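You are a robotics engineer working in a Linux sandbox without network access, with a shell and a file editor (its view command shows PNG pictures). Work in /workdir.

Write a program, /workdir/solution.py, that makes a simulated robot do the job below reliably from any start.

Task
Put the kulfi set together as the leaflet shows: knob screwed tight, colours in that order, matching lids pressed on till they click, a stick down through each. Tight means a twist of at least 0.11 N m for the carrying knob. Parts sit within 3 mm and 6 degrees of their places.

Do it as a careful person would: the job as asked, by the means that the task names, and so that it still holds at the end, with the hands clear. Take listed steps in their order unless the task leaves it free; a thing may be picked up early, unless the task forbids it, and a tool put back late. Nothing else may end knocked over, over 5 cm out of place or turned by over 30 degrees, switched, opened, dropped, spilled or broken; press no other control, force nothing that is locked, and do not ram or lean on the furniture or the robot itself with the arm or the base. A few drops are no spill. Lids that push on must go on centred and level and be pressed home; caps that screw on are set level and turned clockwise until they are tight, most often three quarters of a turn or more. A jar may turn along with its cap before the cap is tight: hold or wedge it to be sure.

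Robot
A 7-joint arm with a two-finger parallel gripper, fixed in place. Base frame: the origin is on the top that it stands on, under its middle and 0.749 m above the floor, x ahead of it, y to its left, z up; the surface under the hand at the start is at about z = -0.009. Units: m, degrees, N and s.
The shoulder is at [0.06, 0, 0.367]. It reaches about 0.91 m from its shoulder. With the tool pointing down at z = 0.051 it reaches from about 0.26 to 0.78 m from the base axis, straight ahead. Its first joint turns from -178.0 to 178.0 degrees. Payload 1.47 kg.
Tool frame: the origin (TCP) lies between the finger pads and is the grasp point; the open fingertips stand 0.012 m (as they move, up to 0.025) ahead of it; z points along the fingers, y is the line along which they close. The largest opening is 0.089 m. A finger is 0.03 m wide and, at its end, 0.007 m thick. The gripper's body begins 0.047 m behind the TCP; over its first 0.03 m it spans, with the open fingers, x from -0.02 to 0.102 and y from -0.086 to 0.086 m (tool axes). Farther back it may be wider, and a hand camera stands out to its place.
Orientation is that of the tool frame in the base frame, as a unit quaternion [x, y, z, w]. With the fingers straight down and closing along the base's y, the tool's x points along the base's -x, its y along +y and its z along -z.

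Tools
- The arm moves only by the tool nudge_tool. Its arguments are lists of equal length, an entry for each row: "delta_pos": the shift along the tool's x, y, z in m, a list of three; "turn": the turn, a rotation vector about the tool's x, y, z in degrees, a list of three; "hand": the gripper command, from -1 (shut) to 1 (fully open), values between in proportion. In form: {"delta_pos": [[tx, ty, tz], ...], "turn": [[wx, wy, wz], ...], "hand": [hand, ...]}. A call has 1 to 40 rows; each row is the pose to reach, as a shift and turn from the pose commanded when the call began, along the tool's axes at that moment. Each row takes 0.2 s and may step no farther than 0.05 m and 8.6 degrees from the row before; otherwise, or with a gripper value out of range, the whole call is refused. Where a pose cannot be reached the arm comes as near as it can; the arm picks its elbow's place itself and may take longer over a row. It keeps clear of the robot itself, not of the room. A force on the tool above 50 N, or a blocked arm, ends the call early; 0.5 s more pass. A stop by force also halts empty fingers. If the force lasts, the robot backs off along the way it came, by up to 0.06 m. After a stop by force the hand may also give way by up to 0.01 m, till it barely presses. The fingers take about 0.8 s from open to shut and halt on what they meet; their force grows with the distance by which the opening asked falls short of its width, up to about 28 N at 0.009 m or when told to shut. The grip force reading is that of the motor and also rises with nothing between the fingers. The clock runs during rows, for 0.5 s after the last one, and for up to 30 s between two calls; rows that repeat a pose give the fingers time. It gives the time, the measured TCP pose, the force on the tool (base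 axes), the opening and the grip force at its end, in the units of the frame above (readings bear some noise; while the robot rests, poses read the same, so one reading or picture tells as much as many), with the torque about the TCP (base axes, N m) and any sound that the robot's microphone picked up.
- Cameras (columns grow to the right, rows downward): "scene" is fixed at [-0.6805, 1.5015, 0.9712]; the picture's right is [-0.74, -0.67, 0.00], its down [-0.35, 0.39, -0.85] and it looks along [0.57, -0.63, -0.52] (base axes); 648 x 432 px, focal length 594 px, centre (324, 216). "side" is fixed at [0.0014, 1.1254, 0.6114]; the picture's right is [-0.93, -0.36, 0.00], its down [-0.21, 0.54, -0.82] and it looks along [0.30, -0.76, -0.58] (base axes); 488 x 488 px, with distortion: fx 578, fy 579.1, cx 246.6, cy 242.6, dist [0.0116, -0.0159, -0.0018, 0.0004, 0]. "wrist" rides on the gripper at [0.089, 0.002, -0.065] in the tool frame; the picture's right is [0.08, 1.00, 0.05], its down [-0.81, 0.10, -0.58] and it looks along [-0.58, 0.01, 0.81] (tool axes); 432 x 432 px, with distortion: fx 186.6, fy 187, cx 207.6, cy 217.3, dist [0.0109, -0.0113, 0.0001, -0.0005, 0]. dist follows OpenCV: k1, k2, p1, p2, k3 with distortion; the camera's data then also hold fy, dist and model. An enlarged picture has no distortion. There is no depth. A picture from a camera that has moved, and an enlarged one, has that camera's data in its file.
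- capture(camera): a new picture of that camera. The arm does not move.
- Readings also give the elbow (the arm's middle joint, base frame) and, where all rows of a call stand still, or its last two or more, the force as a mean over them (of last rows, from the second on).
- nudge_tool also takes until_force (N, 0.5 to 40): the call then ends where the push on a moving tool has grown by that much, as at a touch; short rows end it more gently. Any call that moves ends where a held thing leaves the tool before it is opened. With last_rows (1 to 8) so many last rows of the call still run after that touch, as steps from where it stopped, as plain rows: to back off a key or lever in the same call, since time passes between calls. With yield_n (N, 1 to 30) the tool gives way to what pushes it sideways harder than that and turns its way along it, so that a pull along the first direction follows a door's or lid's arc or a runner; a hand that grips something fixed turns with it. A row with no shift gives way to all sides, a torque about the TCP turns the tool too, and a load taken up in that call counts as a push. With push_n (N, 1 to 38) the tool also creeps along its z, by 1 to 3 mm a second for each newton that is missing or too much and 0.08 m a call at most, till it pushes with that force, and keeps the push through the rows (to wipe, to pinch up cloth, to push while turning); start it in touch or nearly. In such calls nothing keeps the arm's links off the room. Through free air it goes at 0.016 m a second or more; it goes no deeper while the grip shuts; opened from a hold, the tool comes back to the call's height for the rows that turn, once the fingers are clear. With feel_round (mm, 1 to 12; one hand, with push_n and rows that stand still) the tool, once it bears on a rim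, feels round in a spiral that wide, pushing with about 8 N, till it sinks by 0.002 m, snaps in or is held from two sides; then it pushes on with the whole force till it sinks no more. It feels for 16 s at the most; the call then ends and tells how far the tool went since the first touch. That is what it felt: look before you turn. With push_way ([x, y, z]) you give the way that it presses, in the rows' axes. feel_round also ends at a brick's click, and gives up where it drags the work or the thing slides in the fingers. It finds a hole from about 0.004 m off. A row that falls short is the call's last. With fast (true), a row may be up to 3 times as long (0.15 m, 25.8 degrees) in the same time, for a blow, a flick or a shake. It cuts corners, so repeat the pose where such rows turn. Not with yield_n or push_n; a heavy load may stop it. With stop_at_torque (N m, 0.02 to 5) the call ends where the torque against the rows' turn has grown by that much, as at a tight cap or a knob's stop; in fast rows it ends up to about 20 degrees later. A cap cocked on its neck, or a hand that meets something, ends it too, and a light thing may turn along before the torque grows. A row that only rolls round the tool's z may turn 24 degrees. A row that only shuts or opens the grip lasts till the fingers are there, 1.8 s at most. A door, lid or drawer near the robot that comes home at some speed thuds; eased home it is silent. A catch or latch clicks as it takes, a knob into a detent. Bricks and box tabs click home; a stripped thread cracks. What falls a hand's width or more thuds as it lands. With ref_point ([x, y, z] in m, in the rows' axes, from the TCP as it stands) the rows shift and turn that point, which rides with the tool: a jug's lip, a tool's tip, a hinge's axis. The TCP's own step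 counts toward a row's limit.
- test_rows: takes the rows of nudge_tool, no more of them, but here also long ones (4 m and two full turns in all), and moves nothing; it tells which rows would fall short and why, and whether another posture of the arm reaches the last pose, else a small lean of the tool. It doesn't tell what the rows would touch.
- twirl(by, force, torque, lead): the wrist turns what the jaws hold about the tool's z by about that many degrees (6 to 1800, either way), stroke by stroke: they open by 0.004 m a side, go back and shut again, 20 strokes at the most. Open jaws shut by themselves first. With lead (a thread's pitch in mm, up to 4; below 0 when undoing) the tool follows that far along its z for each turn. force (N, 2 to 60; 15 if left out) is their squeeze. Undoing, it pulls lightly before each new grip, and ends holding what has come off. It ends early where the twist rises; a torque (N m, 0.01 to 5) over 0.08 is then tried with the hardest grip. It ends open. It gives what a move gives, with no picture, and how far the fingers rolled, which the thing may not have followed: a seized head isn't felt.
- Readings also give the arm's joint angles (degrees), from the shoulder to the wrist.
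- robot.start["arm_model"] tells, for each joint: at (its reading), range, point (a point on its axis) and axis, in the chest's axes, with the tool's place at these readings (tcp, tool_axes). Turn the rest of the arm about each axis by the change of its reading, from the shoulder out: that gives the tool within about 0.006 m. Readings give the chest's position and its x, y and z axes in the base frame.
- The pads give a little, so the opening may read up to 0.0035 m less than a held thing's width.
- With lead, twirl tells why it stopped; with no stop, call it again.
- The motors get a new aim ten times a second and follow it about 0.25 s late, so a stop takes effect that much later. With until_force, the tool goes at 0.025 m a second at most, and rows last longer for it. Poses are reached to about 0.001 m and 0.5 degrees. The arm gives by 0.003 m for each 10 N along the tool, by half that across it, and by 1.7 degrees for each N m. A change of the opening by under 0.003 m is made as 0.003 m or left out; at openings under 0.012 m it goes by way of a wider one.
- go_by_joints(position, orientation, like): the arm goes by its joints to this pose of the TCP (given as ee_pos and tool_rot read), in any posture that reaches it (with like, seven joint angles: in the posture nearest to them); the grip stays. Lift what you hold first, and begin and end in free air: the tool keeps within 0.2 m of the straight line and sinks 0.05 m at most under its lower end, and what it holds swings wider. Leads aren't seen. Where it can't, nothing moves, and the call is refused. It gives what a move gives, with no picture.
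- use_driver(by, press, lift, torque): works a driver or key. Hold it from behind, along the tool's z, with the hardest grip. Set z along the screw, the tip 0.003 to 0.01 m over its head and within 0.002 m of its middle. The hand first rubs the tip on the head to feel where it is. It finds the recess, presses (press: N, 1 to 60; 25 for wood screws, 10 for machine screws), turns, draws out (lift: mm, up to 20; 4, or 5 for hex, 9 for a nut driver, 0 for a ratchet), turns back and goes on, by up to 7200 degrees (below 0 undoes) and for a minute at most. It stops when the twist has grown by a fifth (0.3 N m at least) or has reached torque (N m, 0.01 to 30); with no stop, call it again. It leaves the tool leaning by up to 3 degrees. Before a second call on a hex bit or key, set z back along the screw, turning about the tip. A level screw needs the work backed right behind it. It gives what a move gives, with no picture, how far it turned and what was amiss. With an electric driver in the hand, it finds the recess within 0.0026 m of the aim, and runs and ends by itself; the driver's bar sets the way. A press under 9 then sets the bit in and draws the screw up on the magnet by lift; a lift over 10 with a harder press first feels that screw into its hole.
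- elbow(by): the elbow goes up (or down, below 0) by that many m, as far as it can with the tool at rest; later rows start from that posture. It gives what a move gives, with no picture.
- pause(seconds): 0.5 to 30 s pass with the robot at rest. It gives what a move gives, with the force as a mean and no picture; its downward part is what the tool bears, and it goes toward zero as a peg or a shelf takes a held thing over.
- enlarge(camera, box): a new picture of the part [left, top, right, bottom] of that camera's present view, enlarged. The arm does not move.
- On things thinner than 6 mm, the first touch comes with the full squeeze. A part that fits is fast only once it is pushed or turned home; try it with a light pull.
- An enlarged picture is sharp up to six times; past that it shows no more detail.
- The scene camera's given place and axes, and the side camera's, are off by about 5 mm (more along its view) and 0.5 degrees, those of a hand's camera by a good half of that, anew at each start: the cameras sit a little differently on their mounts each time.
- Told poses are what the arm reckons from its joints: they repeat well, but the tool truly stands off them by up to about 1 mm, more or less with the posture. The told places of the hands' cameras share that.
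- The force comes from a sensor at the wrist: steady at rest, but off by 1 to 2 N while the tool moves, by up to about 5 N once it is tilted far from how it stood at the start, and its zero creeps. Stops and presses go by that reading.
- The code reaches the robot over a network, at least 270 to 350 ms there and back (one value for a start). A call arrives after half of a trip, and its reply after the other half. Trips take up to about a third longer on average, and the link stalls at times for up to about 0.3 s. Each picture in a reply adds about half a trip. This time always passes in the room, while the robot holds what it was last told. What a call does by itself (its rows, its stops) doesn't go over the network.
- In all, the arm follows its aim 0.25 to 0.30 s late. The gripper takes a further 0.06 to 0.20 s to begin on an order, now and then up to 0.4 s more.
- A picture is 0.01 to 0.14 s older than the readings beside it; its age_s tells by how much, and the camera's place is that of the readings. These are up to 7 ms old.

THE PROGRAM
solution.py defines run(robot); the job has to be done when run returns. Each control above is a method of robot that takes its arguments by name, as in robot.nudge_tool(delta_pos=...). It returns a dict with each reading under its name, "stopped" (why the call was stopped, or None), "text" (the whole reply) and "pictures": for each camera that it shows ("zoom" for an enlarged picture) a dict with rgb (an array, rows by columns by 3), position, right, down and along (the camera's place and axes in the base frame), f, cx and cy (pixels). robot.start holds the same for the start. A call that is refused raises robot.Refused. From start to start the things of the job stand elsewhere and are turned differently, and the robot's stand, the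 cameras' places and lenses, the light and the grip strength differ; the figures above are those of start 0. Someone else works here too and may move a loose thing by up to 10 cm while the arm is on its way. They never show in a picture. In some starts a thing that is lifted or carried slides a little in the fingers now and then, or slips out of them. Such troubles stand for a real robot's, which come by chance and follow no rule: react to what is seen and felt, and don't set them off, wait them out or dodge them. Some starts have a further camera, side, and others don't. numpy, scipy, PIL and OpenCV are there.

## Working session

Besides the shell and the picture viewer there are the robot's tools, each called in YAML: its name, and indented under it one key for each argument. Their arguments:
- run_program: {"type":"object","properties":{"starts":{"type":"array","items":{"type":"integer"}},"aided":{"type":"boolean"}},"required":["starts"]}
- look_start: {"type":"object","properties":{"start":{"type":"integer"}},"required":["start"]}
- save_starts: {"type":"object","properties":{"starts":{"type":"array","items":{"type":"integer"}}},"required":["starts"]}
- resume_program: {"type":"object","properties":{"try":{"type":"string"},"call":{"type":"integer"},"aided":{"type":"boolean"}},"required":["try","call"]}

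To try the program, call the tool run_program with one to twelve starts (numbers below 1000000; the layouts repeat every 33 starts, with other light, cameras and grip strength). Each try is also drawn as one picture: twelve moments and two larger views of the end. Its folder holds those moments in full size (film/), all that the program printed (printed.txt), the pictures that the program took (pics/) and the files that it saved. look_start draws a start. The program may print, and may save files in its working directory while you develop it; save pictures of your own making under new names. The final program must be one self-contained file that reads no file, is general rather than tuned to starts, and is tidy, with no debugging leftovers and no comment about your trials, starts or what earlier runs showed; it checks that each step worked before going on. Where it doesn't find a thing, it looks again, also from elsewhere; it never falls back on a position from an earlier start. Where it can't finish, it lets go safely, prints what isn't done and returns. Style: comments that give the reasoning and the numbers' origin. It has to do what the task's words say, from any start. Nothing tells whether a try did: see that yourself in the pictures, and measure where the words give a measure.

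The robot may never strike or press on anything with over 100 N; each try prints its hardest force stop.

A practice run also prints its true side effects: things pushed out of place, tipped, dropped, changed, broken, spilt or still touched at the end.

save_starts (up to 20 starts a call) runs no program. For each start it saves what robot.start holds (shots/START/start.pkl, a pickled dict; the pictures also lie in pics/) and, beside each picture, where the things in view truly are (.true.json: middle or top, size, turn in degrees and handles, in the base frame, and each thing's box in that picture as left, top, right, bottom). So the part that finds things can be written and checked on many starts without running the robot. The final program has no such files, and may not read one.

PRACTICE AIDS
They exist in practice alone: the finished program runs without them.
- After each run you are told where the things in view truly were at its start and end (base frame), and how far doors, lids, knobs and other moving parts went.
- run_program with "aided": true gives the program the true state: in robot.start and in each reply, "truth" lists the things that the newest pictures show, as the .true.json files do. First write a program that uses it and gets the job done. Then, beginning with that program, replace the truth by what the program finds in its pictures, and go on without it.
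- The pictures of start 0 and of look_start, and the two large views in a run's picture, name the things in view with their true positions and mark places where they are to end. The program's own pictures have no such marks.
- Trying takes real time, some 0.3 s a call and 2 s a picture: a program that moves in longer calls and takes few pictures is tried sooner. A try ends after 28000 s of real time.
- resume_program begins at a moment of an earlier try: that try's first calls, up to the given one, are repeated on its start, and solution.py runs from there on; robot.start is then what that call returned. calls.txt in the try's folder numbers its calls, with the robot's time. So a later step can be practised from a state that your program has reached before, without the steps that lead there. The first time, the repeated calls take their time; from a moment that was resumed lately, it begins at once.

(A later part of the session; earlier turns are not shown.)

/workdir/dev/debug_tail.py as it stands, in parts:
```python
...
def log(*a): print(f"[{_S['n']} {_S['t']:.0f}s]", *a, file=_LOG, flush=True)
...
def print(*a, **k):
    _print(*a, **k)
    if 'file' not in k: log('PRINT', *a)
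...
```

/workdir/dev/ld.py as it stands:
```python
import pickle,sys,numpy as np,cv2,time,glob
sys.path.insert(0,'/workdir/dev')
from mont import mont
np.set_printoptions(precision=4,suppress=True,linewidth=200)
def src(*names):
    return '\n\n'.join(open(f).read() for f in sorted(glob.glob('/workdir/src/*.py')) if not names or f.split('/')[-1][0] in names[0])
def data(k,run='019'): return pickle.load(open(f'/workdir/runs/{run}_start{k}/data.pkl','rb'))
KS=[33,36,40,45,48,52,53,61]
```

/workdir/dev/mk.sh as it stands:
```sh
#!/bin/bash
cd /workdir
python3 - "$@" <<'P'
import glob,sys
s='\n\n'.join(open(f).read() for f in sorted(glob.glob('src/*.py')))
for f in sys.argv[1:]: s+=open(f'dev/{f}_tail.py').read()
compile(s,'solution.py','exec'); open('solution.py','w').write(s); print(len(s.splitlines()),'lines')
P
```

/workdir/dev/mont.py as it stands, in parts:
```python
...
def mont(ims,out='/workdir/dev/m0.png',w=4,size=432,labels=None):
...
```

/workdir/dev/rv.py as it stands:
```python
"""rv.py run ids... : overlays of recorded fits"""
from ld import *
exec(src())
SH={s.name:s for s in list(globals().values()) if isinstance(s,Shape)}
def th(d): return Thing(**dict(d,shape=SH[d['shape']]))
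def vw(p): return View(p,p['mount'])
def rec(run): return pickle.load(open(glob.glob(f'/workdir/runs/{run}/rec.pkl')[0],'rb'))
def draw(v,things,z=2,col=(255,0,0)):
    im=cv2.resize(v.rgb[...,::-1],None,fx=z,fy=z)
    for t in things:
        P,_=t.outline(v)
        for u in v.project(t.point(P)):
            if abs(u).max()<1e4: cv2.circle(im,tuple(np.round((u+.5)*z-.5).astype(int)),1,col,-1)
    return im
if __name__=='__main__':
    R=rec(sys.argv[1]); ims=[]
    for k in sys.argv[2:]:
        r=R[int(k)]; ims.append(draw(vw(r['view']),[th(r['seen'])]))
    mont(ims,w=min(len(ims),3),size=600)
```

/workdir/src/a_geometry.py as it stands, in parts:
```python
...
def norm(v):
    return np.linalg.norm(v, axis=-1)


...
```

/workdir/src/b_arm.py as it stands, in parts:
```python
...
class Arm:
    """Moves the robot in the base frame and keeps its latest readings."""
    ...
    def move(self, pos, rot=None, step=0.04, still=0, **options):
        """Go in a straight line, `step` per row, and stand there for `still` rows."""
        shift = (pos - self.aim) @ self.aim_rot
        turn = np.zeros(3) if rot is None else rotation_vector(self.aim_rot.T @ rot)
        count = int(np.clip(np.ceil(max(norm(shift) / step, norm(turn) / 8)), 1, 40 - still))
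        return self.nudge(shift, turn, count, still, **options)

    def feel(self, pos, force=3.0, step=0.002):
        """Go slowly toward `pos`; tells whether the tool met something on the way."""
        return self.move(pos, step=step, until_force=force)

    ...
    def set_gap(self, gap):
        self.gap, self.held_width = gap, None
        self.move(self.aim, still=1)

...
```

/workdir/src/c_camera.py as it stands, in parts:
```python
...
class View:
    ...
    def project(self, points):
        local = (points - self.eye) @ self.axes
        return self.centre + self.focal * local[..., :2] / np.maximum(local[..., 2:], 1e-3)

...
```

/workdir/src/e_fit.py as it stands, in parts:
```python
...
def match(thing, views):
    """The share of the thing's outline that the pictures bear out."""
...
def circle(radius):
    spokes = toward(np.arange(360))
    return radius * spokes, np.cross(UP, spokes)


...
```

```bash
cd /workdir; sed -n '21,36p' runs/023_start102/log.txt | cut -c1-200; echo ----; grep -n -B6 -A8 "fingers missed" runs/023_start107/log.txt | cut -c1-200; echo ----; grep -n -B6 -A4 "slipped" runs/023_start100/log.txt | cut -c1-260; grep -c "heard snap" runs/023*/log.txt;  grep -h "heard\|TEXT\|REFUSED" runs/023*/log.txt | grep -v snap | cut -c1-150
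```

```text
[63 87s] study black stand [ 259.5 -413.5   -8.3] tilt 0.0 m 0.79 s 0.976 mount [-0.3  1.1  4.7  3.   0.1 -3.1] ['yellow', 'pink', 'green']
[63 87s] persist> ======== black knob r 0.459 real 123
[64 108s] approach> grip [ -79.6 -314.3   38.8] yaw 124 lean 0 q [-132.  -20.   18.  149.    8.   50. -130.]
[67 114s] approach at [-124.    6.   10.  155.   -3.   19. -122.]
[68 114s]   #1 recheck black knob [ -79.8 -314.5   -4.4] tilt 0.0 m 0.87 d(tool) [-0.3  0.1 -0.1] turn [0. 0. 0.]
[68 114s] recheck black knob [ -79.8 -314.5   -4.4] tilt 0.0 m 0.87
[72 122s] PRINT knob: the fingers missed the knob
[75 130s] approach> grip [ -79.8 -314.5   38.9] yaw 104 lean 0 q [-132.  -20.   18.  149.    8.   50. -110.]
[78 134s] approach at [-125.    6.   11.  155.   -3.   19. -102.]
[79 134s]   #2 recheck black knob [ -84.2 -314.9   -1.6] tilt 0.0 m 0.09 d(tool) [-4.3  1.2 -2.8] turn [0. 0. 0.]
[79 134s] PRINT knob: the knob is no longer where it was
[113 176s] follow_stand black stand [ 259.3 -413.4   -8.3] tilt 0.0 m 0.79
[113 176s] take_stock #3
      pink mould [ 439.5 -333.    -6.3] tilt 0.0 m 0.90
      green mould [ 484.9 -439.3   -7. ] tilt 0.0 m 0.90
      green mould [ 679.2 -328.3   -9.8] tilt 0.0 m 0.87
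----
132-[349 704s]   #33 measure yellow lid [313.  227.3 103.5] tilt 0.2 m 0.81 d(tool) [-1.9  0.3  1. ] turn [-0.   0.2  0. ]
133-[349 704s] persist> ======== green lid r 0.324 real 772
134-[351 708s] approach> grip [179.6  35.6  45.7] yaw -27 lean -30 q [ 24. -35. -21. 158.  -3.  83.  20.]
135-[354 713s] approach at [ 26.  -4. -23. 166.   7.  46.   7.]
136-[355 713s]   #34 recheck green lid [177.9  33.9   2.8] tilt 0.0 m 0.75 d(tool) [ 2.1  2.  -1.3] turn [0. 0. 0.]
137-[355 713s] recheck green lid [177.9  33.9   2.8] tilt 0.0 m 0.75
138:[359 722s] PRINT lid: the fingers missed the lid
139-[362 728s] approach> grip [181.6  33.2  45.7] yaw -25 lean -30 q [ 24. -35. -22. 158.  -3.  83.  20.]
140-[365 733s] approach at [ 27.  -4. -25. 166.   6.  47.   7.]
141-[366 733s]   #35 recheck green lid [179.5  31.9  10.5] tilt 0.0 m 0.14 d(tool) [-2.2  1.6 -7.6] turn [0. 0. 0.]
142-[366 733s] PRINT lid: the lid is no longer where it was
143-[395 768s] follow_stand black stand [254.4 192.6  -2.4] tilt 0.0 m 0.81
144-[395 768s] take_stock #36
145-      yellow lid [322.6  47.1   2.2] tilt 0.0 m 0.81
146-      pink lid [200.5 -64.2   1.6] tilt 0.0 m 0.79
----
76-[226 445s]   #17 measure_held green mould [237.4 153.  121.3] tilt 0.4 m 0.80 d(tool) [-1.   0.2  1.3] turn [-0.1  0.1  0. ]
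77-[227 445s]   #18 measure green ring [238.8 152.8  -8. ] tilt 0.3 m 0.82 d(tool) [ 0.1 -0.1 -0.3] turn [-0.3  0.   0. ]
78-[232 456s] lower False off [0. 0. 0.] foot-seat [-0.6  0.1  5.1] F [-0.3 -0.2  0.9] q [ 42. -12.  -3. 172.   5.  24.  25.]
79-[234 459s]   #19 measure_held green mould [237.5 152.2 115. ] tilt 0.2 m 0.79 d(tool) [0.6 0.2 6.2] turn [-0.3 -0.2  0. ]
80-[235 459s]   #20 measure green ring [239.  152.7  -7.7] tilt 0.4 m 0.72 d(tool) [-0.  -0.1 -0.7] turn [-0.3  0.2  0. ]
81-[239 467s] TEXT nudge_tool [0.2419, 0.1533, 0.1471] 0.0383 [0.1, -0.1, 0.5] stopped in row 5: the held thing left the tool; the commanded pose is now the measured one
82:[239 467s] PRINT mould: it slipped out of the fingers
83-[273 506s] follow_stand black stand [294.2 119.7  -8.3] tilt 0.0 m 0.74
84-[273 506s] take_stock #21
85-      yellow mould [170.  317.3  -2.6] tilt 0.0 m 0.91
86-      green mould [245.1 474.1  -5.9] tilt 0.0 m 0.83
runs/023_start100/log.txt:0
runs/023_start102/log.txt:0
runs/023_start107/log.txt:6
runs/023_start111/log.txt:6
runs/023_start114/log.txt:6
runs/023_start118/log.txt:6
runs/023_start119/log.txt:6
runs/023_start124/log.txt:6
[239 467s] TEXT nudge_tool [0.2419, 0.1533, 0.1471] 0.0383 [0.1, -0.1, 0.5] stopped in row 5: the held thing left the tool; the commanded pose is now 
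[390 711s] REFUSED go_by_joints it found no way there; nothing moved [ 40. -70.   0. 150.   4.   0.  45.]
[399 730s] REFUSED go_by_joints it found no way there; nothing moved [ 40. -70.   0. 150. 151.   0. -90.]
[401 734s] REFUSED go_by_joints it found no way there; nothing moved [  40.  -70.    0.  150.    1.    0. -100.]
[437 793s] REFUSED go_by_joints it found no way there; nothing moved [ 15. -70.   0. 150. 151.   0. -90.]
[438 797s] REFUSED go_by_joints it found no way there; nothing moved [ 15. -70.   0. 150. 151.   0. -90.]
[440 801s] REFUSED go_by_joints it found no way there; nothing moved [-23. -11.  81. 126. 155. -70. -74.]
[442 806s] REFUSED go_by_joints it found no way there; nothing moved [-53.  43. 116. 132. 151. -74. -90.]
[442 806s] REFUSED go_by_joints it found no way there; nothing moved [-36.  18.  97. 129. 152. -73. -80.]
[450 816s] REFUSED go_by_joints it found no way there; nothing moved [ -9. -10.  80. 126. 156. -71. -76.]
[451 818s] REFUSED go_by_joints it found no way there; nothing moved [ -9. -10.  80. 126. 156. -71. -76.]
[453 821s] REFUSED go_by_joints it found no way there; nothing moved [ 39. -70.   0. 150. 149.   0. -88.]
[454 823s] REFUSED go_by_joints it found no way there; nothing moved [ 39. -70.   0. 150. 149.   0. -88.]
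[455 825s] REFUSED go_by_joints it found no way there; nothing moved [ 39. -70.   0. 150. 149.   0. -88.]
[457 828s] REFUSED go_by_joints it found no way there; nothing moved [  39.  -70.    0.  150.    1.    0. -100.]
[457 828s] REFUSED go_by_joints it found no way there; nothing moved [ 39. -70.   1. 151.  72.   0. -90.]
[493 886s] REFUSED go_by_joints it found no way there; nothing moved [  15.  -70.    0.  150.    0.    0. -100.]
[495 890s] REFUSED go_by_joints it found no way there; nothing moved [ 15. -70.   0. 150. 151.   0. -90.]
[497 896s] REFUSED go_by_joints it found no way there; nothing moved [-23. -11.  81. 126. 155. -70. -74.]
[499 900s] REFUSED go_by_joints it found no way there; nothing moved [-53.  43. 116. 132. 151. -74. -90.]
[499 900s] REFUSED go_by_joints it found no way there; nothing moved [-36.  17.  98. 129. 152. -72. -80.]
[168 347s] REFUSED go_by_joints it found no way there; nothing moved [ 80. -70.   0. 150.   3.   0. -80.]
[169 350s] REFUSED go_by_joints it found no way there; nothing moved [ 80. -70.   0. 150.   3.   0. -80.]
[171 354s] REFUSED go_by_joints it found no way there; nothing moved [ 80. -70.   0. 150. 153.   0. -60.]
[188 388s] REFUSED go_by_joints it found no way there; nothing moved [ 32. -70.   0. 150. 154.   0. -62.]
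[189 391s] REFUSED go_by_joints it found no way there; nothing moved [ 32. -70.   0. 150. 154.   0. -62.]
[274 559s] REFUSED go_by_joints it found no way there; nothing moved [ 72. -70.   0. 150.   3.   0. -11.]
[275 561s] REFUSED go_by_joints it found no way there; nothing moved [ 72. -70.   0. 150.   3.   0. -11.]
[84 139s] REFUSED go_by_joints it found no way there; nothing moved [ 15. -70.   0. 150.   1.   0.  -0.]
[182 389s] REFUSED go_by_joints it found no way there; nothing moved [ 64. -41. -41. 144. 153. -71. -10.]
[233 489s] REFUSED go_by_joints it found no way there; nothing moved [ 57. -70.   0. 150.  -4.   0.   0.]
[234 491s] REFUSED go_by_joints it found no way there; nothing moved [ 57. -70.   0. 150.  -4.   0.   0.]
[236 494s] REFUSED go_by_joints it found no way there; nothing moved [ 57. -70.   0. 150. 152.   0. -70.]
[253 527s] REFUSED go_by_joints it found no way there; nothing moved [ 28. -70.   0. 150. 152.   0. -70.]
[257 540s] REFUSED go_by_joints it found no way there; nothing moved [ 28. -70.   0. 150.  -2.   0. -40.]
[293 613s] REFUSED go_by_joints it found no way there; nothing moved [ 47. -70.   0. 150.  -2.   0. -11.]
[294 615s] REFUSED go_by_joints it found no way there; nothing moved [ 47. -70.   0. 150.  -2.   0. -11.]
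[296 618s] REFUSED go_by_joints it found no way there; nothing moved [ 47. -70.   0. 150. 155.   0. -70.]
[494 974s] REFUSED go_by_joints it found no way there; nothing moved [ 15. -70.   0. 150.   4.   0.   0.]
[495 975s] REFUSED go_by_joints it found no way there; nothing moved [ 15. -70.   0. 150.   4.   0.   0.]
[497 979s] REFUSED go_by_joints it found no way there; nothing moved [ 15. -70.   0. 150. 151.   0.  10.]
[527 1032s] REFUSED go_by_joints it found no way there; nothing moved [ 79. -46. -31. 143. 157. -80.  80.]
[552 1081s] REFUSED go_by_joints it found no way there; nothing moved [ 65. -43. -38. 138. 155. -79.  90.]
[577 1130s] REFUSED go_by_joints it found no way there; nothing moved [ 93. -41. -36. 138. 153. -74.  40.]
[593 1161s] REFUSED go_by_joints it found no way there; nothing moved [ 28. -70.   0. 150. 154.   0.  40.]
[267 517s] REFUSED go_by_joints it found no way there; nothing moved [ 58. -70.   0. 150.  -2.   0.  60.]
[268 519s] REFUSED go_by_joints it found no way there; nothing moved [ 58. -70.   0. 150.  -2.   0.  60.]
[270 522s] REFUSED go_by_joints it found no way there; nothing moved [ 58. -70.   0. 150. 153.   0.  60.]
[178 374s] REFUSED go_by_joints it found no way there; nothing moved [ 29.  -2.  32. 117. 148. -79. -18.]
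[195 406s] REFUSED go_by_joints it found no way there; nothing moved [ 15. -70.   0. 150. 154.   0.  -7.]
[232 477s] REFUSED go_by_joints it found no way there; nothing moved [ 74. -70.   0. 150.   5.   0.   8.]
[233 480s] REFUSED go_by_joints it found no way there; nothing moved [ 74. -70.   0. 150.   5.   0.   8.]
[235 484s] REFUSED go_by_joints it found no way there; nothing moved [ 74. -70.   0. 150. 150.   0.  90.]
[235 484s] REFUSED go_by_joints it found no way there; nothing moved [ 74. -70.   0. 150.  79.   0.  48.]
[288 591s] REFUSED go_by_joints it found no way there; nothing moved [ 70. -70.   0. 150.   1.   0.  -1.]
[289 593s] REFUSED go_by_joints it found no way there; nothing moved [ 70. -70.   0. 150.   1.   0.  -1.]
[291 596s] REFUSED go_by_joints it found no way there; nothing moved [ 70. -70.   0. 150. 154.   0. 100.]
[291 596s] REFUSED go_by_joints it found no way there; nothing moved [ 70. -70.   0. 150.  79.   0.  49.]
[309 632s] REFUSED go_by_joints it found no way there; nothing moved [ 27. -70.   0. 150. 154.   0. 100.]
[435 856s] REFUSED go_by_joints it found no way there; nothing moved [ 15. -70.   0. 150.   7.   0.   9.]
[437 860s] REFUSED go_by_joints it found no way there; nothing moved [ 15. -70.   0. 150. 152.   0.  30.]
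[528 1020s] REFUSED go_by_joints it found no way there; nothing moved [ 86. -46. -27. 143. 160. -81. -90.]
[544 1052s] REFUSED go_by_joints it found no way there; nothing moved [ 27. -70.   0. 150. 161.   0. -91.]
[159 321s] REFUSED go_by_joints it found no way there; nothing moved [  77.  -70.    0.  150.   -3.    0. -151.]
[160 323s] REFUSED go_by_joints it found no way there; nothing moved [  77.  -70.    0.  150.   -3.    0. -151.]
[161 325s] REFUSED go_by_joints it found no way there; nothing moved [  77.  -70.    0.  150.   -3.    0. -151.]
[163 328s] REFUSED go_by_joints it found no way there; nothing moved [ 77. -70.   0. 150. 153.   0. -60.]
[163 328s] REFUSED go_by_joints it found no way there; nothing moved [  77.  -70.   -1.  150.   72.   -0. -103.]
[165 333s] REFUSED go_by_joints it found no way there; nothing moved [ 77. -70.   0. 150. 153.   0. -60.]
[182 364s] REFUSED go_by_joints it found no way there; nothing moved [ 15. -70.   0. 150. 153.   0. -60.]
[218 437s] REFUSED go_by_joints it found no way there; nothing moved [ 80. -70.   0. 150.   5.   0. -11.]
[219 439s] REFUSED go_by_joints it found no way there; nothing moved [ 80. -70.   0. 150.   5.   0. -11.]
[221 442s] REFUSED go_by_joints it found no way there; nothing moved [ 80. -70.   0. 150. 153.   0.  70.]
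[221 442s] REFUSED go_by_joints it found no way there; nothing moved [ 80. -70.   0. 150.  80.   0.  29.]
[239 476s] REFUSED go_by_joints it found no way there; nothing moved [ 30. -70.   0. 150. 154.   0.  68.]
[240 479s] REFUSED go_by_joints it found no way there; nothing moved [ 30. -70.   0. 150. 154.   0.  68.]
[276 546s] REFUSED go_by_joints it found no way there; nothing moved [ 61. -70.   0. 150.   2.   0.  29.]
[277 548s] REFUSED go_by_joints it found no way there; nothing moved [ 61. -70.   0. 150.   2.   0.  29.]
[474 896s] REFUSED go_by_joints it found no way there; nothing moved [ 15. -70.   0. 150.   6.   0.  -1.]
[476 900s] REFUSED go_by_joints it found no way there; nothing moved [ 15. -70.   0. 150. 150.   0.  10.]
[505 951s] REFUSED go_by_joints it found no way there; nothing moved [ 82. -44. -36. 141. 156. -78.  70.]
[521 983s] REFUSED go_by_joints it found no way there; nothing moved [ 16. -70.   0. 150. 158.   0.  66.]
```

View /workdir/runs/023_start102/film.png

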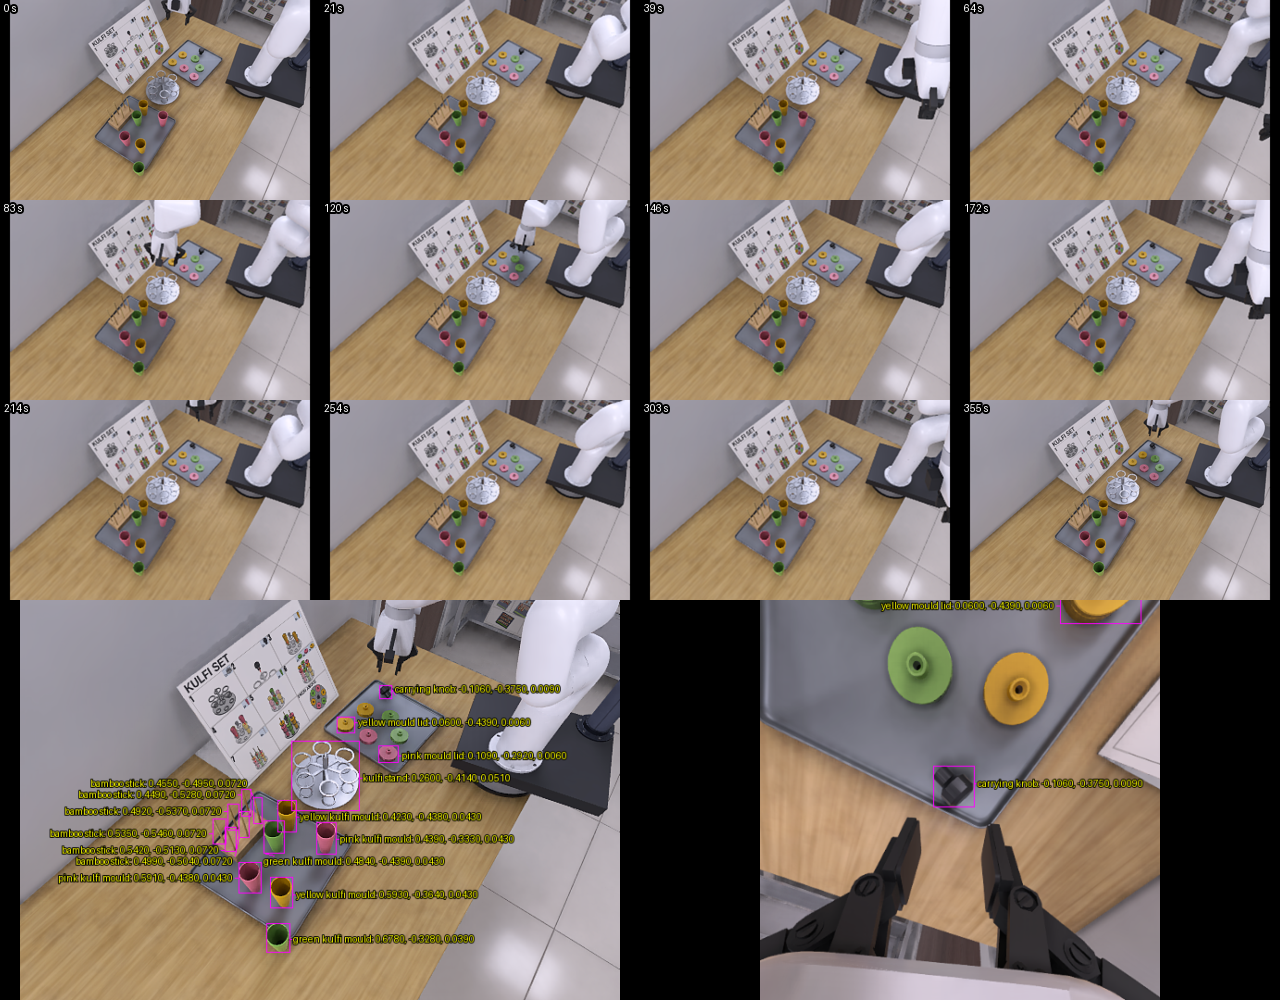

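```bash
cd /workdir/dev && sed -n '68,73p' ../runs/023_start102/calls.txt; grep -n "knob" ../runs/023_start102/log.txt | sed -n '8,30p' | cut -c1-150; sed -n '145,152p;1,20p' ../runs/023_start107/log.txt | grep "green lid"; python3 - <<'P'
from rv import *
f=cv2.imread(glob.glob('../runs/023_start102/film/05*')[0]); g=cv2.imread(glob.glob('../runs/023_start102/film/06*')[0]); print(f.shape)
h,w=f.shape[:2]; c=lambda f:f[int(.05*h):int(.45*h),int(.5*w):int(.77*w)]
R=rec('023_start102'); Q=rec('023_start107'); S=rec('023_start100')
mont([c(f),c(g),draw(vw(R[2]['view']),[]),draw(vw(Q[34]['view']),[]),draw(vw(Q[35]['view']),[])]+[draw(vw(S[k]['view']),[th(S[k]['seen'])]) for k in (17,18,19)],w=4,size=450)
P
```

```text
68 114.0 s enlarge
69 115.7 s nudge_tool
70 118.6 s nudge_tool
71 120.2 s nudge_tool
72 122.0 s nudge_tool
73 125.3 s nudge_tool
52:[113 176s] PRINT knob: no black knob is in sight
55:      black knob [-109.9 -381.5  -12.3] tilt 0.0 m 0.53
76:[151 247s]   #5 recheck black knob [-109.8 -381.4  -15.1] tilt 0.0 m 0.22 d(tool) [-0.1 -0.   2.8] turn [0. 0. 0.]
77:[151 247s] PRINT knob: the knob is no longer where it was
98:[185 287s] PRINT knob: no black knob is in sight
101:      black knob [-109.5 -381.2  -11.4] tilt 0.0 m 0.55
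122:[218 354s]   #8 recheck black knob [-110.  -381.6  -14.7] tilt 0.0 m 0.24 d(tool) [-0.8  0.3  3.2] turn [0. 0. 0.]
123:[218 354s] PRINT knob: the knob is no longer where it was
147:<run_path>.Unseen: the knob is no longer where it was
      green lid [ 194.3 -130.2    2.7] tilt 0.0 m 0.77
      green lid [175.8  36.3   2.7] tilt 0.0 m 0.73
      green lid [ 192.7 -129.7    2.2] tilt 0.0 m 0.77
      green lid [198.3  15.5   1.9] tilt 0.0 m 0.78
(400, 640, 3)
```

View /workdir/dev/m0.png

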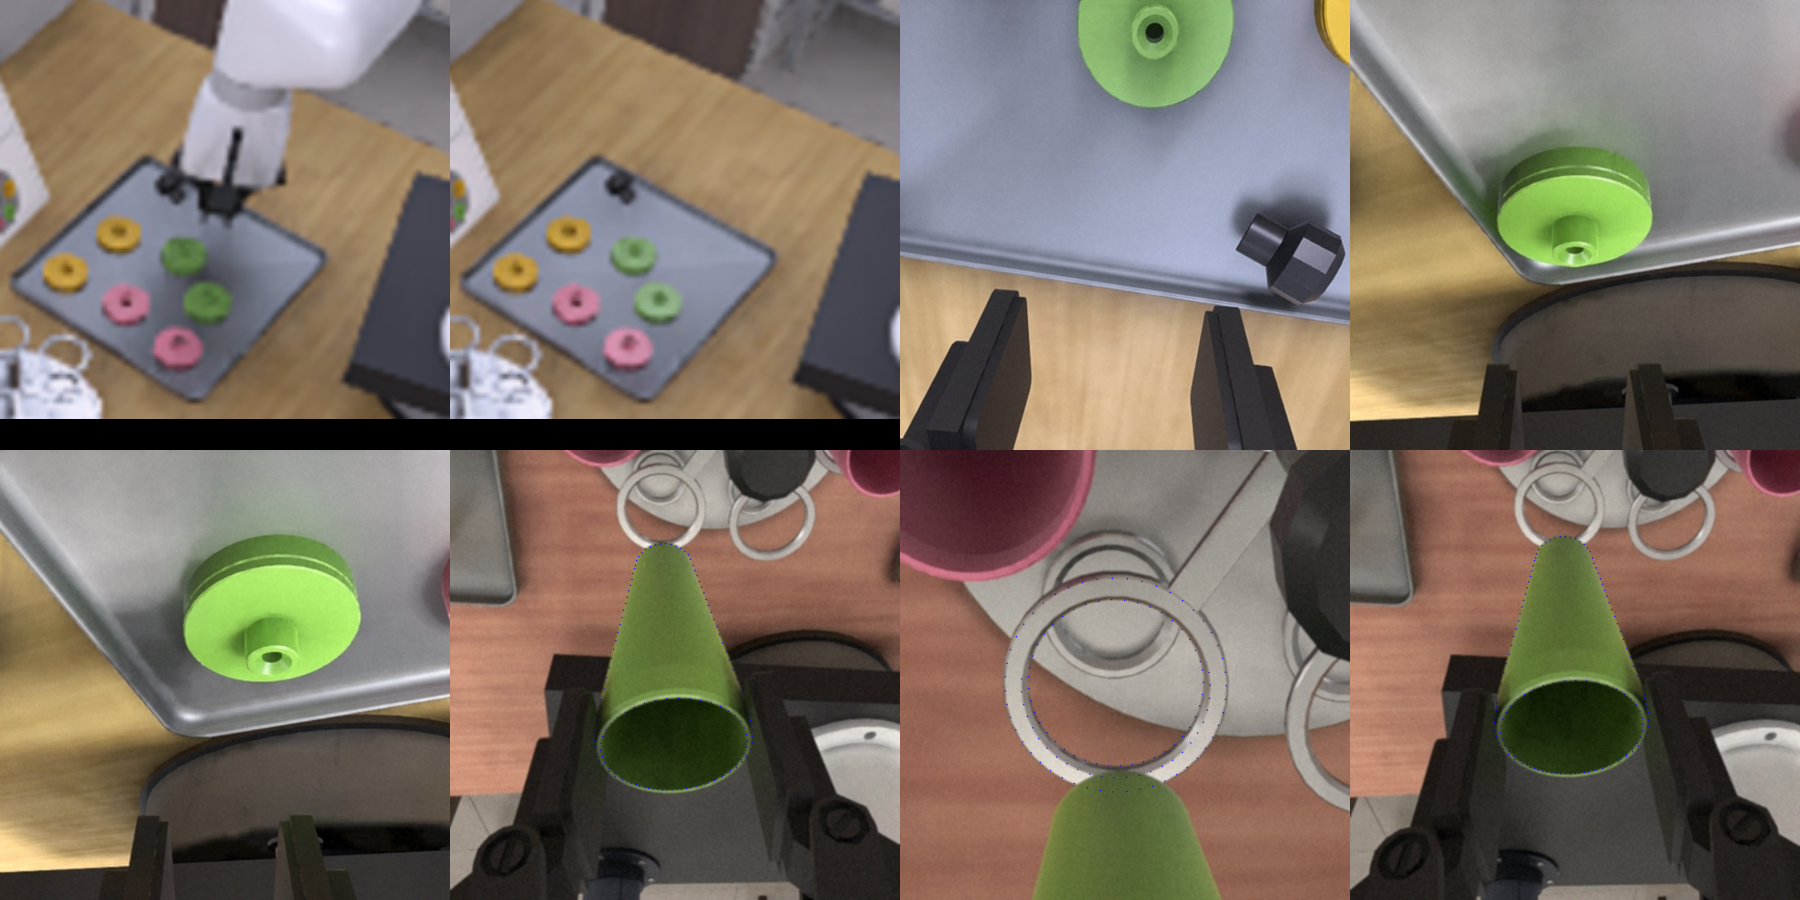

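```bash
cd /workdir && cat > dev/probe_tail.py <<'P'


def run(robot):
    import pickle
    arm = Arm(robot)
    ims = []
    def look():
        r = robot.capture(camera="wrist"); ims.append(r['pictures']['wrist']['rgb'])
        t = min(r['truth'], key=lambda t: norm(np.array(t['centre']) - arm.pos))
        print(r['t'], arm.pos[2], t['name'][-4:], t['centre'], t['tilt'], arm.opening)
    arm.move(arm.aim + 0.02 * arm.rot[:, 2], step=0.02); look()
    for k in range(5):
        arm.feel(arm.aim + 0.01 * arm.rot[:, 2], force=5, step=0.005); look()
    arm.set_gap(arm.gap - 0.02); look()
    pickle.dump(ims, open('ims.pkl', 'wb'))
P
dev/mk.sh probe
```

```text
1405 lines
```

resume_program:
  try: "023_start102"
  call: 68
  aided: true

```text
start 102: the program crashed; ended at 116 s after 2 calls; force stops 0; side effects: none; picture: runs/024_start102/film.png
truly, at the start (base frame, m): kulfi stand middle [0.26, -0.414, 0.051], turned 152.0 degrees; yellow kulfi mould middle [0.423, -0.438, 0.043], turned 35.0 degrees; bamboo stick middle [0.449, -0.528, 0.072], turned 168.0 degrees; pink kulfi mould middle [0.439, -0.333, 0.043], turned -88.0 degrees; bamboo stick middle [0.455, -0.495, 0.072], turned 168.0 degrees; green kulfi mould middle [0.678, -0.328, 0.039], turned 104.0 degrees; bamboo stick middle [0.492, -0.537, 0.072], turned 168.0 degrees; yellow kulfi mould middle [0.593, -0.364, 0.043], turned 5.0 degrees; bamboo stick middle [0.499, -0.504, 0.072], turned 168.0 degrees; pink kulfi mould middle [0.591, -0.438, 0.043], turned 51.0 degrees; bamboo stick middle [0.535, -0.546, 0.072], turned 168.0 degrees; green kulfi mould middle [0.484, -0.439, 0.043], turned -9.0 degrees; bamboo stick middle [0.542, -0.513, 0.072], turned 168.0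 degrees; carrying knob middle [-0.079, -0.314, 0.012], turned 36.0 degrees; yellow mould lid middle [0.06, -0.439, 0.006], turned -157.0 degrees; pink mould lid middle [0.109, -0.292, 0.006], turned 102.0 degrees
truly, at the end (base frame, m): kulfi stand middle [0.26, -0.414, 0.051], turned 152.0 degrees; yellow kulfi mould middle [0.423, -0.438, 0.043], turned 35.0 degrees; bamboo stick middle [0.449, -0.528, 0.072], turned 168.0 degrees; pink kulfi mould middle [0.439, -0.333, 0.043], turned -88.0 degrees; bamboo stick middle [0.455, -0.495, 0.072], turned 168.0 degrees; green kulfi mould middle [0.678, -0.328, 0.039], turned 104.0 degrees; bamboo stick middle [0.492, -0.537, 0.072], turned 168.0 degrees; yellow kulfi mould middle [0.593, -0.364, 0.043], turned 5.0 degrees; bamboo stick middle [0.499, -0.504, 0.072], turned 168.0 degrees; pink kulfi mould middle [0.591, -0.438, 0.043], turned 51.0 degrees; bamboo stick middle [0.535, -0.546, 0.072], turned 168.0 degrees; green kulfi mould middle [0.484, -0.439, 0.043], turned -9.0 degrees; bamboo stick middle [0.542, -0.513, 0.072], turned 168.0 degrees; carrying knob middle [-0.106, -0.375, 0.009], turned 16.0 degrees; yellow mould lid middle [0.06, -0.439, 0.006], turned -157.0 degrees; pink mould lid middle [0.109, -0.292, 0.006], turned 102.0 degrees
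Traceback (most recent call last):
  File "solution.py", line 1401, in run
    arm.move(arm.aim + 0.02 * arm.rot[:, 2], step=0.02); look()
                                                         ~~~~^^
  File "solution.py", line 1400, in look
    print(r['t'], arm.pos[2], t['name'][-4:], t['centre'], t['tilt'], arm.opening)
          ~^^^^^
KeyError: 't'
```

```bash
cd /workdir/dev && cat > st.py <<'P'
import re,glob,sys,numpy as np,collections
np.set_printoptions(precision=2,suppress=True,linewidth=200)
D=collections.defaultdict(list)
num=lambda s:[float(x) for x in s.split()]
for f in [g for a in sys.argv[1:] for g in glob.glob(f'/workdir/runs/{a}*/log.txt')]:
    cur=None;q=None
    for l in open(f):
        if m:=re.search(r'persist> =+ \w+ (\w+)',l): cur=m[1]
        if m:=re.match(r'      (?:\w+ )?(\w+) \[.* m (\S+)',l): D['sweep',m[1]].append([float(m[2])])
        if m:=re.search(r'#\d+ (\w+) (?:\w+ )?(\w+) \[.*tilt (\S+) m (\S+) d\(tool\) \[(.*?)\] turn \[(.*?)\]',l): D[m[1],m[2]].append([float(m[4]),float(m[3])]+num(m[5])+num(m[6])[1:2])
        if m:=re.search(r'lower (\w+) off.*foot-seat \[(.*?)\] F \[(.*?)\]',l): D['lower '+m[1],cur].append(num(m[2])+num(m[3]))
        if m:=re.search(r'press (\w+) F.*max \[(.*?)\]',l): D['press',m[1]].append(num(m[2]))
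        if m:=re.search(r'screw (\w+) M \[(.*?)\]',l): D['screw',m[1]].append(num(m[2])[2:])
        if m:=re.search(r'grip opening (\S+) of (\S+)',l): D['open',cur].append([float(m[1])-float(m[2])])
for k in sorted(D):
    a=np.array(D[k]); print(*k,len(a),'min',a.min(0),'p5 %.2f'%np.percentile(a[:,0],5),'max',a.max(0))
P
python3 st.py 020 023
```

```text
lower False knob 15 min [-0.6 -0.5  4.3 -0.8 -0.4 -0.2] p5 -0.53 max [ 2.   1.   6.2 -0.   0.4  0.6]
lower False mould 16 min [-3.5 -4.   5.1 -0.3 -0.4 -0.4] p5 -3.28 max [ 5.5  4.3 60.8  0.4  1.1  1.5]
lower False stick 3 min [ 0.1 -0.3 92.6 -0.3 -0.2  0.1] p5 0.12 max [  0.8   0.4 103.4  -0.    0.    0.7]
lower True knob 11 min [-1.1 -0.9 -0.7 -2.7 -2.6 -0.3] p5 -1.10 max [0.1 0.6 2.1 1.6 2.8 2.7]
lower True lid 44 min [-0.5 -0.7 -0.3 -0.7 -0.7  0.3] p5 -0.28 max [0.8 0.8 1.3 0.3 0.2 2.1]
lower True mould 56 min [-1.4 -0.9 -2.4 -0.9 -0.6 -0.1] p5 -0.75 max [1.1 1.2 0.2 1.2 0.6 1.3]
lower True stick 42 min [-1.4 -1.2 -4.5 -0.9 -1.1  0. ] p5 -0.50 max [ 2.7  1.7 -0.7  0.4  0.4  3.2]
measure knob 24 min [ 0.51  0.1  -1.2  -0.5  -1.8  -0.2 ] p5 0.53 max [0.77 0.6  0.8  1.1  5.8  0.4 ]
measure lid 88 min [ 0.61  0.   -2.6  -1.7  -0.7  -0.4 ] p5 0.68 max [0.87 0.7  1.7  1.3  1.8  0.3 ]
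measure mould 100 min [ 0.68  0.   -1.6  -1.8  -1.2  -0.4 ] p5 0.73 max [0.97 1.1  1.9  1.7  1.1  0.9 ]
measure ring 65 min [ 0.32  0.   -1.   -1.6  -1.9  -3.5 ] p5 0.33 max [0.88 3.5  1.8  1.1  0.4  0.7 ]
measure stand 16 min [ 0.72  0.   -0.5  -0.3  -0.7  -0.2 ] p5 0.73 max [0.85 0.3  0.1  1.   0.4  0.2 ]
measure stick 42 min [ 0.67  0.1  -4.   -1.8  -1.8   0.1 ] p5 0.69 max [0.85 1.3  1.1  1.1  0.4  0.5 ]
measure_held knob 16 min [ 0.39  0.1  -0.6  -0.8  -1.7  -0.5 ] p5 0.43 max [0.69 0.5  0.8  0.4  0.4  0.3 ]
measure_held lid 44 min [ 0.59  0.1  -0.6  -1.   -1.2  -0.3 ] p5 0.60 max [0.82 0.8  1.1  0.6  0.7  0.8 ]
measure_held mould 65 min [ 0.57  0.1  -2.9  -1.2  -2.5  -4.  ] p5 0.71 max [0.91 3.9  1.3  0.6  6.2  0.9 ]
measure_held stick 44 min [ 0.47  0.1  -3.   -0.9  -2.3  -5.7 ] p5 0.50 max [0.76 6.9  2.2  0.9  2.5  6.8 ]
open knob 24 min [-0.1] p5 0.13 max [0.9]
open lid 44 min [-0.6] p5 -0.20 max [1.]
open mould 60 min [-2.5] p5 -2.12 max [-0.6]
open stick 42 min [-0.3] p5 -0.10 max [0.4]
press True 44 min [-3.5 -4.  10.9] p5 -3.38 max [-0.1  3.4 26.6]
recheck knob 15 min [ 0.09  0.   -4.3  -0.6  -2.8   0.  ] p5 0.18 max [0.87 0.   0.2  3.6  3.2  0.  ]
recheck lid 51 min [ 0.14  0.   -3.2  -1.2  -7.6   0.  ] p5 0.71 max [0.87 0.   2.9  4.   2.3  0.  ]
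recheck mould 60 min [ 0.82  0.   -1.6  -1.2  -4.4   0.  ] p5 0.84 max [0.97 0.   1.   1.2  4.3  0.  ]
screw False 2 min [2.] p5 2.00 max [2.]
screw True 11 min [18.] p5 19.00 max [67.]
sweep knob 14 min [0.53] p5 0.54 max [0.87]
sweep lid 121 min [0.67] p5 0.71 max [0.84]
sweep mould 108 min [0.54] p5 0.63 max [0.98]
sweep stick 112 min [0.33] p5 0.40 max [0.79]
```

```bash
cd /workdir/runs && grep -h "screw" 023*/log.txt | cut -c1-120; grep -h "measure .* ring" 020*/log.txt 023_start1[1-2]*/log.txt 023_start107/log.txt | grep -o " m [0-9.]*" | sort | head -5 | tr -d '\n'; echo; grep -B3 -A3 "lower False" 023_start1[12]*/log.txt 023_start107/log.txt | grep -v "knob\|stand" | cut -c10-12,22-170 | head -30; grep -H "^      .*mould.* m 0.[56]" 02[03]*/log.txt | cut -c1-100; for f in 023*; do head -21 $f/log.txt | grep -c stick; done | tr '\n' ' '
```

```text
[160 322s] screw True M [ 2. -4. 29.] F [0.1 0.3 0.5] z [293.1 121.1 147.8]
[154 321s] screw True M [-8.  6. 48.] F [0.3 0.3 0. ] z [255.4 191.2 162. ]
[136 281s] screw True M [ 1. -6. 21.] F [-0.5  0.1  0.3] z [ 297.9 -367.   151.3]
[167 360s] screw True M [ 0. -1. 67.] F [ 0.2 -0.5  0.2] z [279.3  42.1 147.8]
[157 320s] screw True M [ 3. -4. 18.] F [-0.1 -0.4 -0.2] z [286.2 167.9 149.9]
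[163 345s] screw True M [ 1. -7. 61.] F [ 0.1 -0.5  0.2] z [247.6 107.4 163.7]
[145 293s] screw True M [ 0. -1. 20.] F [ 0.3 -0.3  0.1] z [289.6  63.3 148.3]
 m 0.48 m 0.53 m 0.54 m 0.55 m 0.55
118[77 126s] approach at [ 79. -30. -63. 152.   0.  58.  63.]
118[82 133s] lower False off [0. 0. 0.] foot-seat [-0.1  0.1  4.4] F [-0.8  0.4 -0.2] q [ 97. -21. -82. 155.   6.  44.  53.]
118[88 143s] lower True off [0. 0. 0.] foot-seat [-0.2  0.6  1.2] F [0.3 2.8 0.1] q [ 98. -19. -83. 155.  10.  44.  50.]

118[524 958s] approach at [ 33. -32.  -5. 144.  -3.  84.   0.]
118[525 958s]   #59 measure_held stick [288.  115.3 187.8] tilt 6.9 m 0.49 d(tool) [-2.5 -0.1  0.3] turn [-0.2  6.8  0.1]
118[526 958s]   #60 measure green lid [275.4 107.   94.7] tilt 0.2 m 0.76 d(tool) [1.1 0.4 0.1] turn [ 0.1  0.2 -0. ]
118[530 965s] lower False off [0. 0. 0.] foot-seat [ 0.1  0.4 92.6] F [-0.3 -0.   0.7] q [ 33. -19.  -6. 148.  -2.  73.  -1.]
118[532 968s]   #61 measure_held stick [263.3 100.9 187.4] tilt 5.6 m 0.61 d(tool) [ 1.2 -0.5 -0.1] turn [-0.1 -5.7  0. ]
118[533 968s]   #62 measure green lid [276.  107.2  95. ] tilt 0.3 m 0.76 d(tool) [ 1.6  0.4 -0.5] turn [-0.1  0.2  0. ]
118[536 974s] lower False off [0. 0. 0.] foot-seat [  0.3  -0.3 103.4] F [-0.  -0.2  0.1] q [ 32. -26.  -5. 151.  -3.  71.  -1.]
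118[541 986s] lower True off [2.6 1.5 0. ] foot-seat [ 2.7  1.7 -1.5] F [0.2 0.3 0.2] q [ 31. -10.  -5. 158.  -2.  48.  -2.]
118[544 992s]   #63 measure stick [275.4 107.7  12.1] tilt 0.2 m 0.78 d(tool) [-0.7 -0.7  0.4] turn [-0.   0.2  0. ]
118[544 992s] persist> ======== yellow stick r 0.274 real 1178

118[582 1060s] approach at [ 34. -35.  -8. 146.  -4.  68.   9.]
118[583 1060s]   #67 measure_held stick [337.7 129.8 187.2] tilt 2.6 m 0.47 d(tool) [-1.  -0.3  0.1] turn [-0.2  2.4  0. ]
118[584 1060s]   #68 measure yellow lid [332.4 127.9  95. ] tilt 0.1 m 0.86 d(tool) [ 0.1 -0.4  0.8] turn [ 0.1 -0.1  0. ]
118[587 1066s] lower False off [0. 0. 0.] foot-seat [  0.8  -0.  102.6] F [-0.2  0.   0.4] q [ 33. -27.  -8. 153.  -4.  56.   8.]
118[589 1069s]   #69 measure_held stick [327.6 126.3 186.5] tilt 1.9 m 0.50 d(tool) [ 0.  -0.1  0.3] turn [ 0.1 -2.1 -0. ]
118[590 1069s]   #70 measure yellow lid [332.3 127.9  94.9] tilt 0.1 m 0.86 d(tool) [ 0.1 -0.4  0.9] turn [ 0.1 -0.1 -0. ]
118[595 1083s] lower True off [0. 0. 0.] foot-seat [ 0.8 -0.  -1.4] F [ 0.1 -0.   0.4] q [ 32. -12.  -8. 162.  -3.  30.   7.]
020_start66/log.txt:      pink mould [263.4 741.   -5.8] tilt 0.0 m 0.66
023_start100/log.txt:      pink mould [-50.8 382.8  -9.4] tilt 0.0 m 0.68
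023_start100/log.txt:      yellow mould [253.8 374.3  -1.8] tilt 0.0 m 0.62
023_start100/log.txt:      yellow mould [253.6 374.4  -2.1] tilt 0.0 m 0.64
023_start102/log.txt:      yellow mould [  65.4 -428.1   -5.3] tilt 0.0 m 0.54
023_start102/log.txt:      yellow mould [  68.9 -428.8   -6. ] tilt 0.0 m 0.55
023_start102/log.txt:      green mould [ 483.8 -438.5   -3.8] tilt 0.0 m 0.58
023_start102/log.txt:      yellow mould [  64.5 -428.5   -5.5] tilt 0.0 m 0.55
023_start102/log.txt:      yellow mould [  51.3 -428.6   -7.5] tilt 0.0 m 0.58
023_start111/log.txt:      yellow mould [ 628.3 -433.4    2.8] tilt 0.0 m 0.66
6 6 6 6 6 6 6 6 
```

```bash
cd /workdir/dev && python3 - <<'P'
from rv import *
R=rec('023_start118')
ims=[]
for k in (59,61,67):
    r=R[k]; v=vw(r['view']); ims.append(draw(v,[th(r['seen'])]))
for k in (59,61,67):
    r=R[k]; v=vw(r['view']); t=th(r['seen']); g=th(r['guess']); im=draw(v,[t],z=8); u=((v.project(g.foot)+.5)*8).astype(int); cv2.circle(im,tuple(u),3,(0,0,255),-1)
    ims.append(im[max(u[1]-250,0):u[1]+250,u[0]-250:u[0]+250])
mont(ims,w=3,size=520)
P
```

```text
(no output)
```

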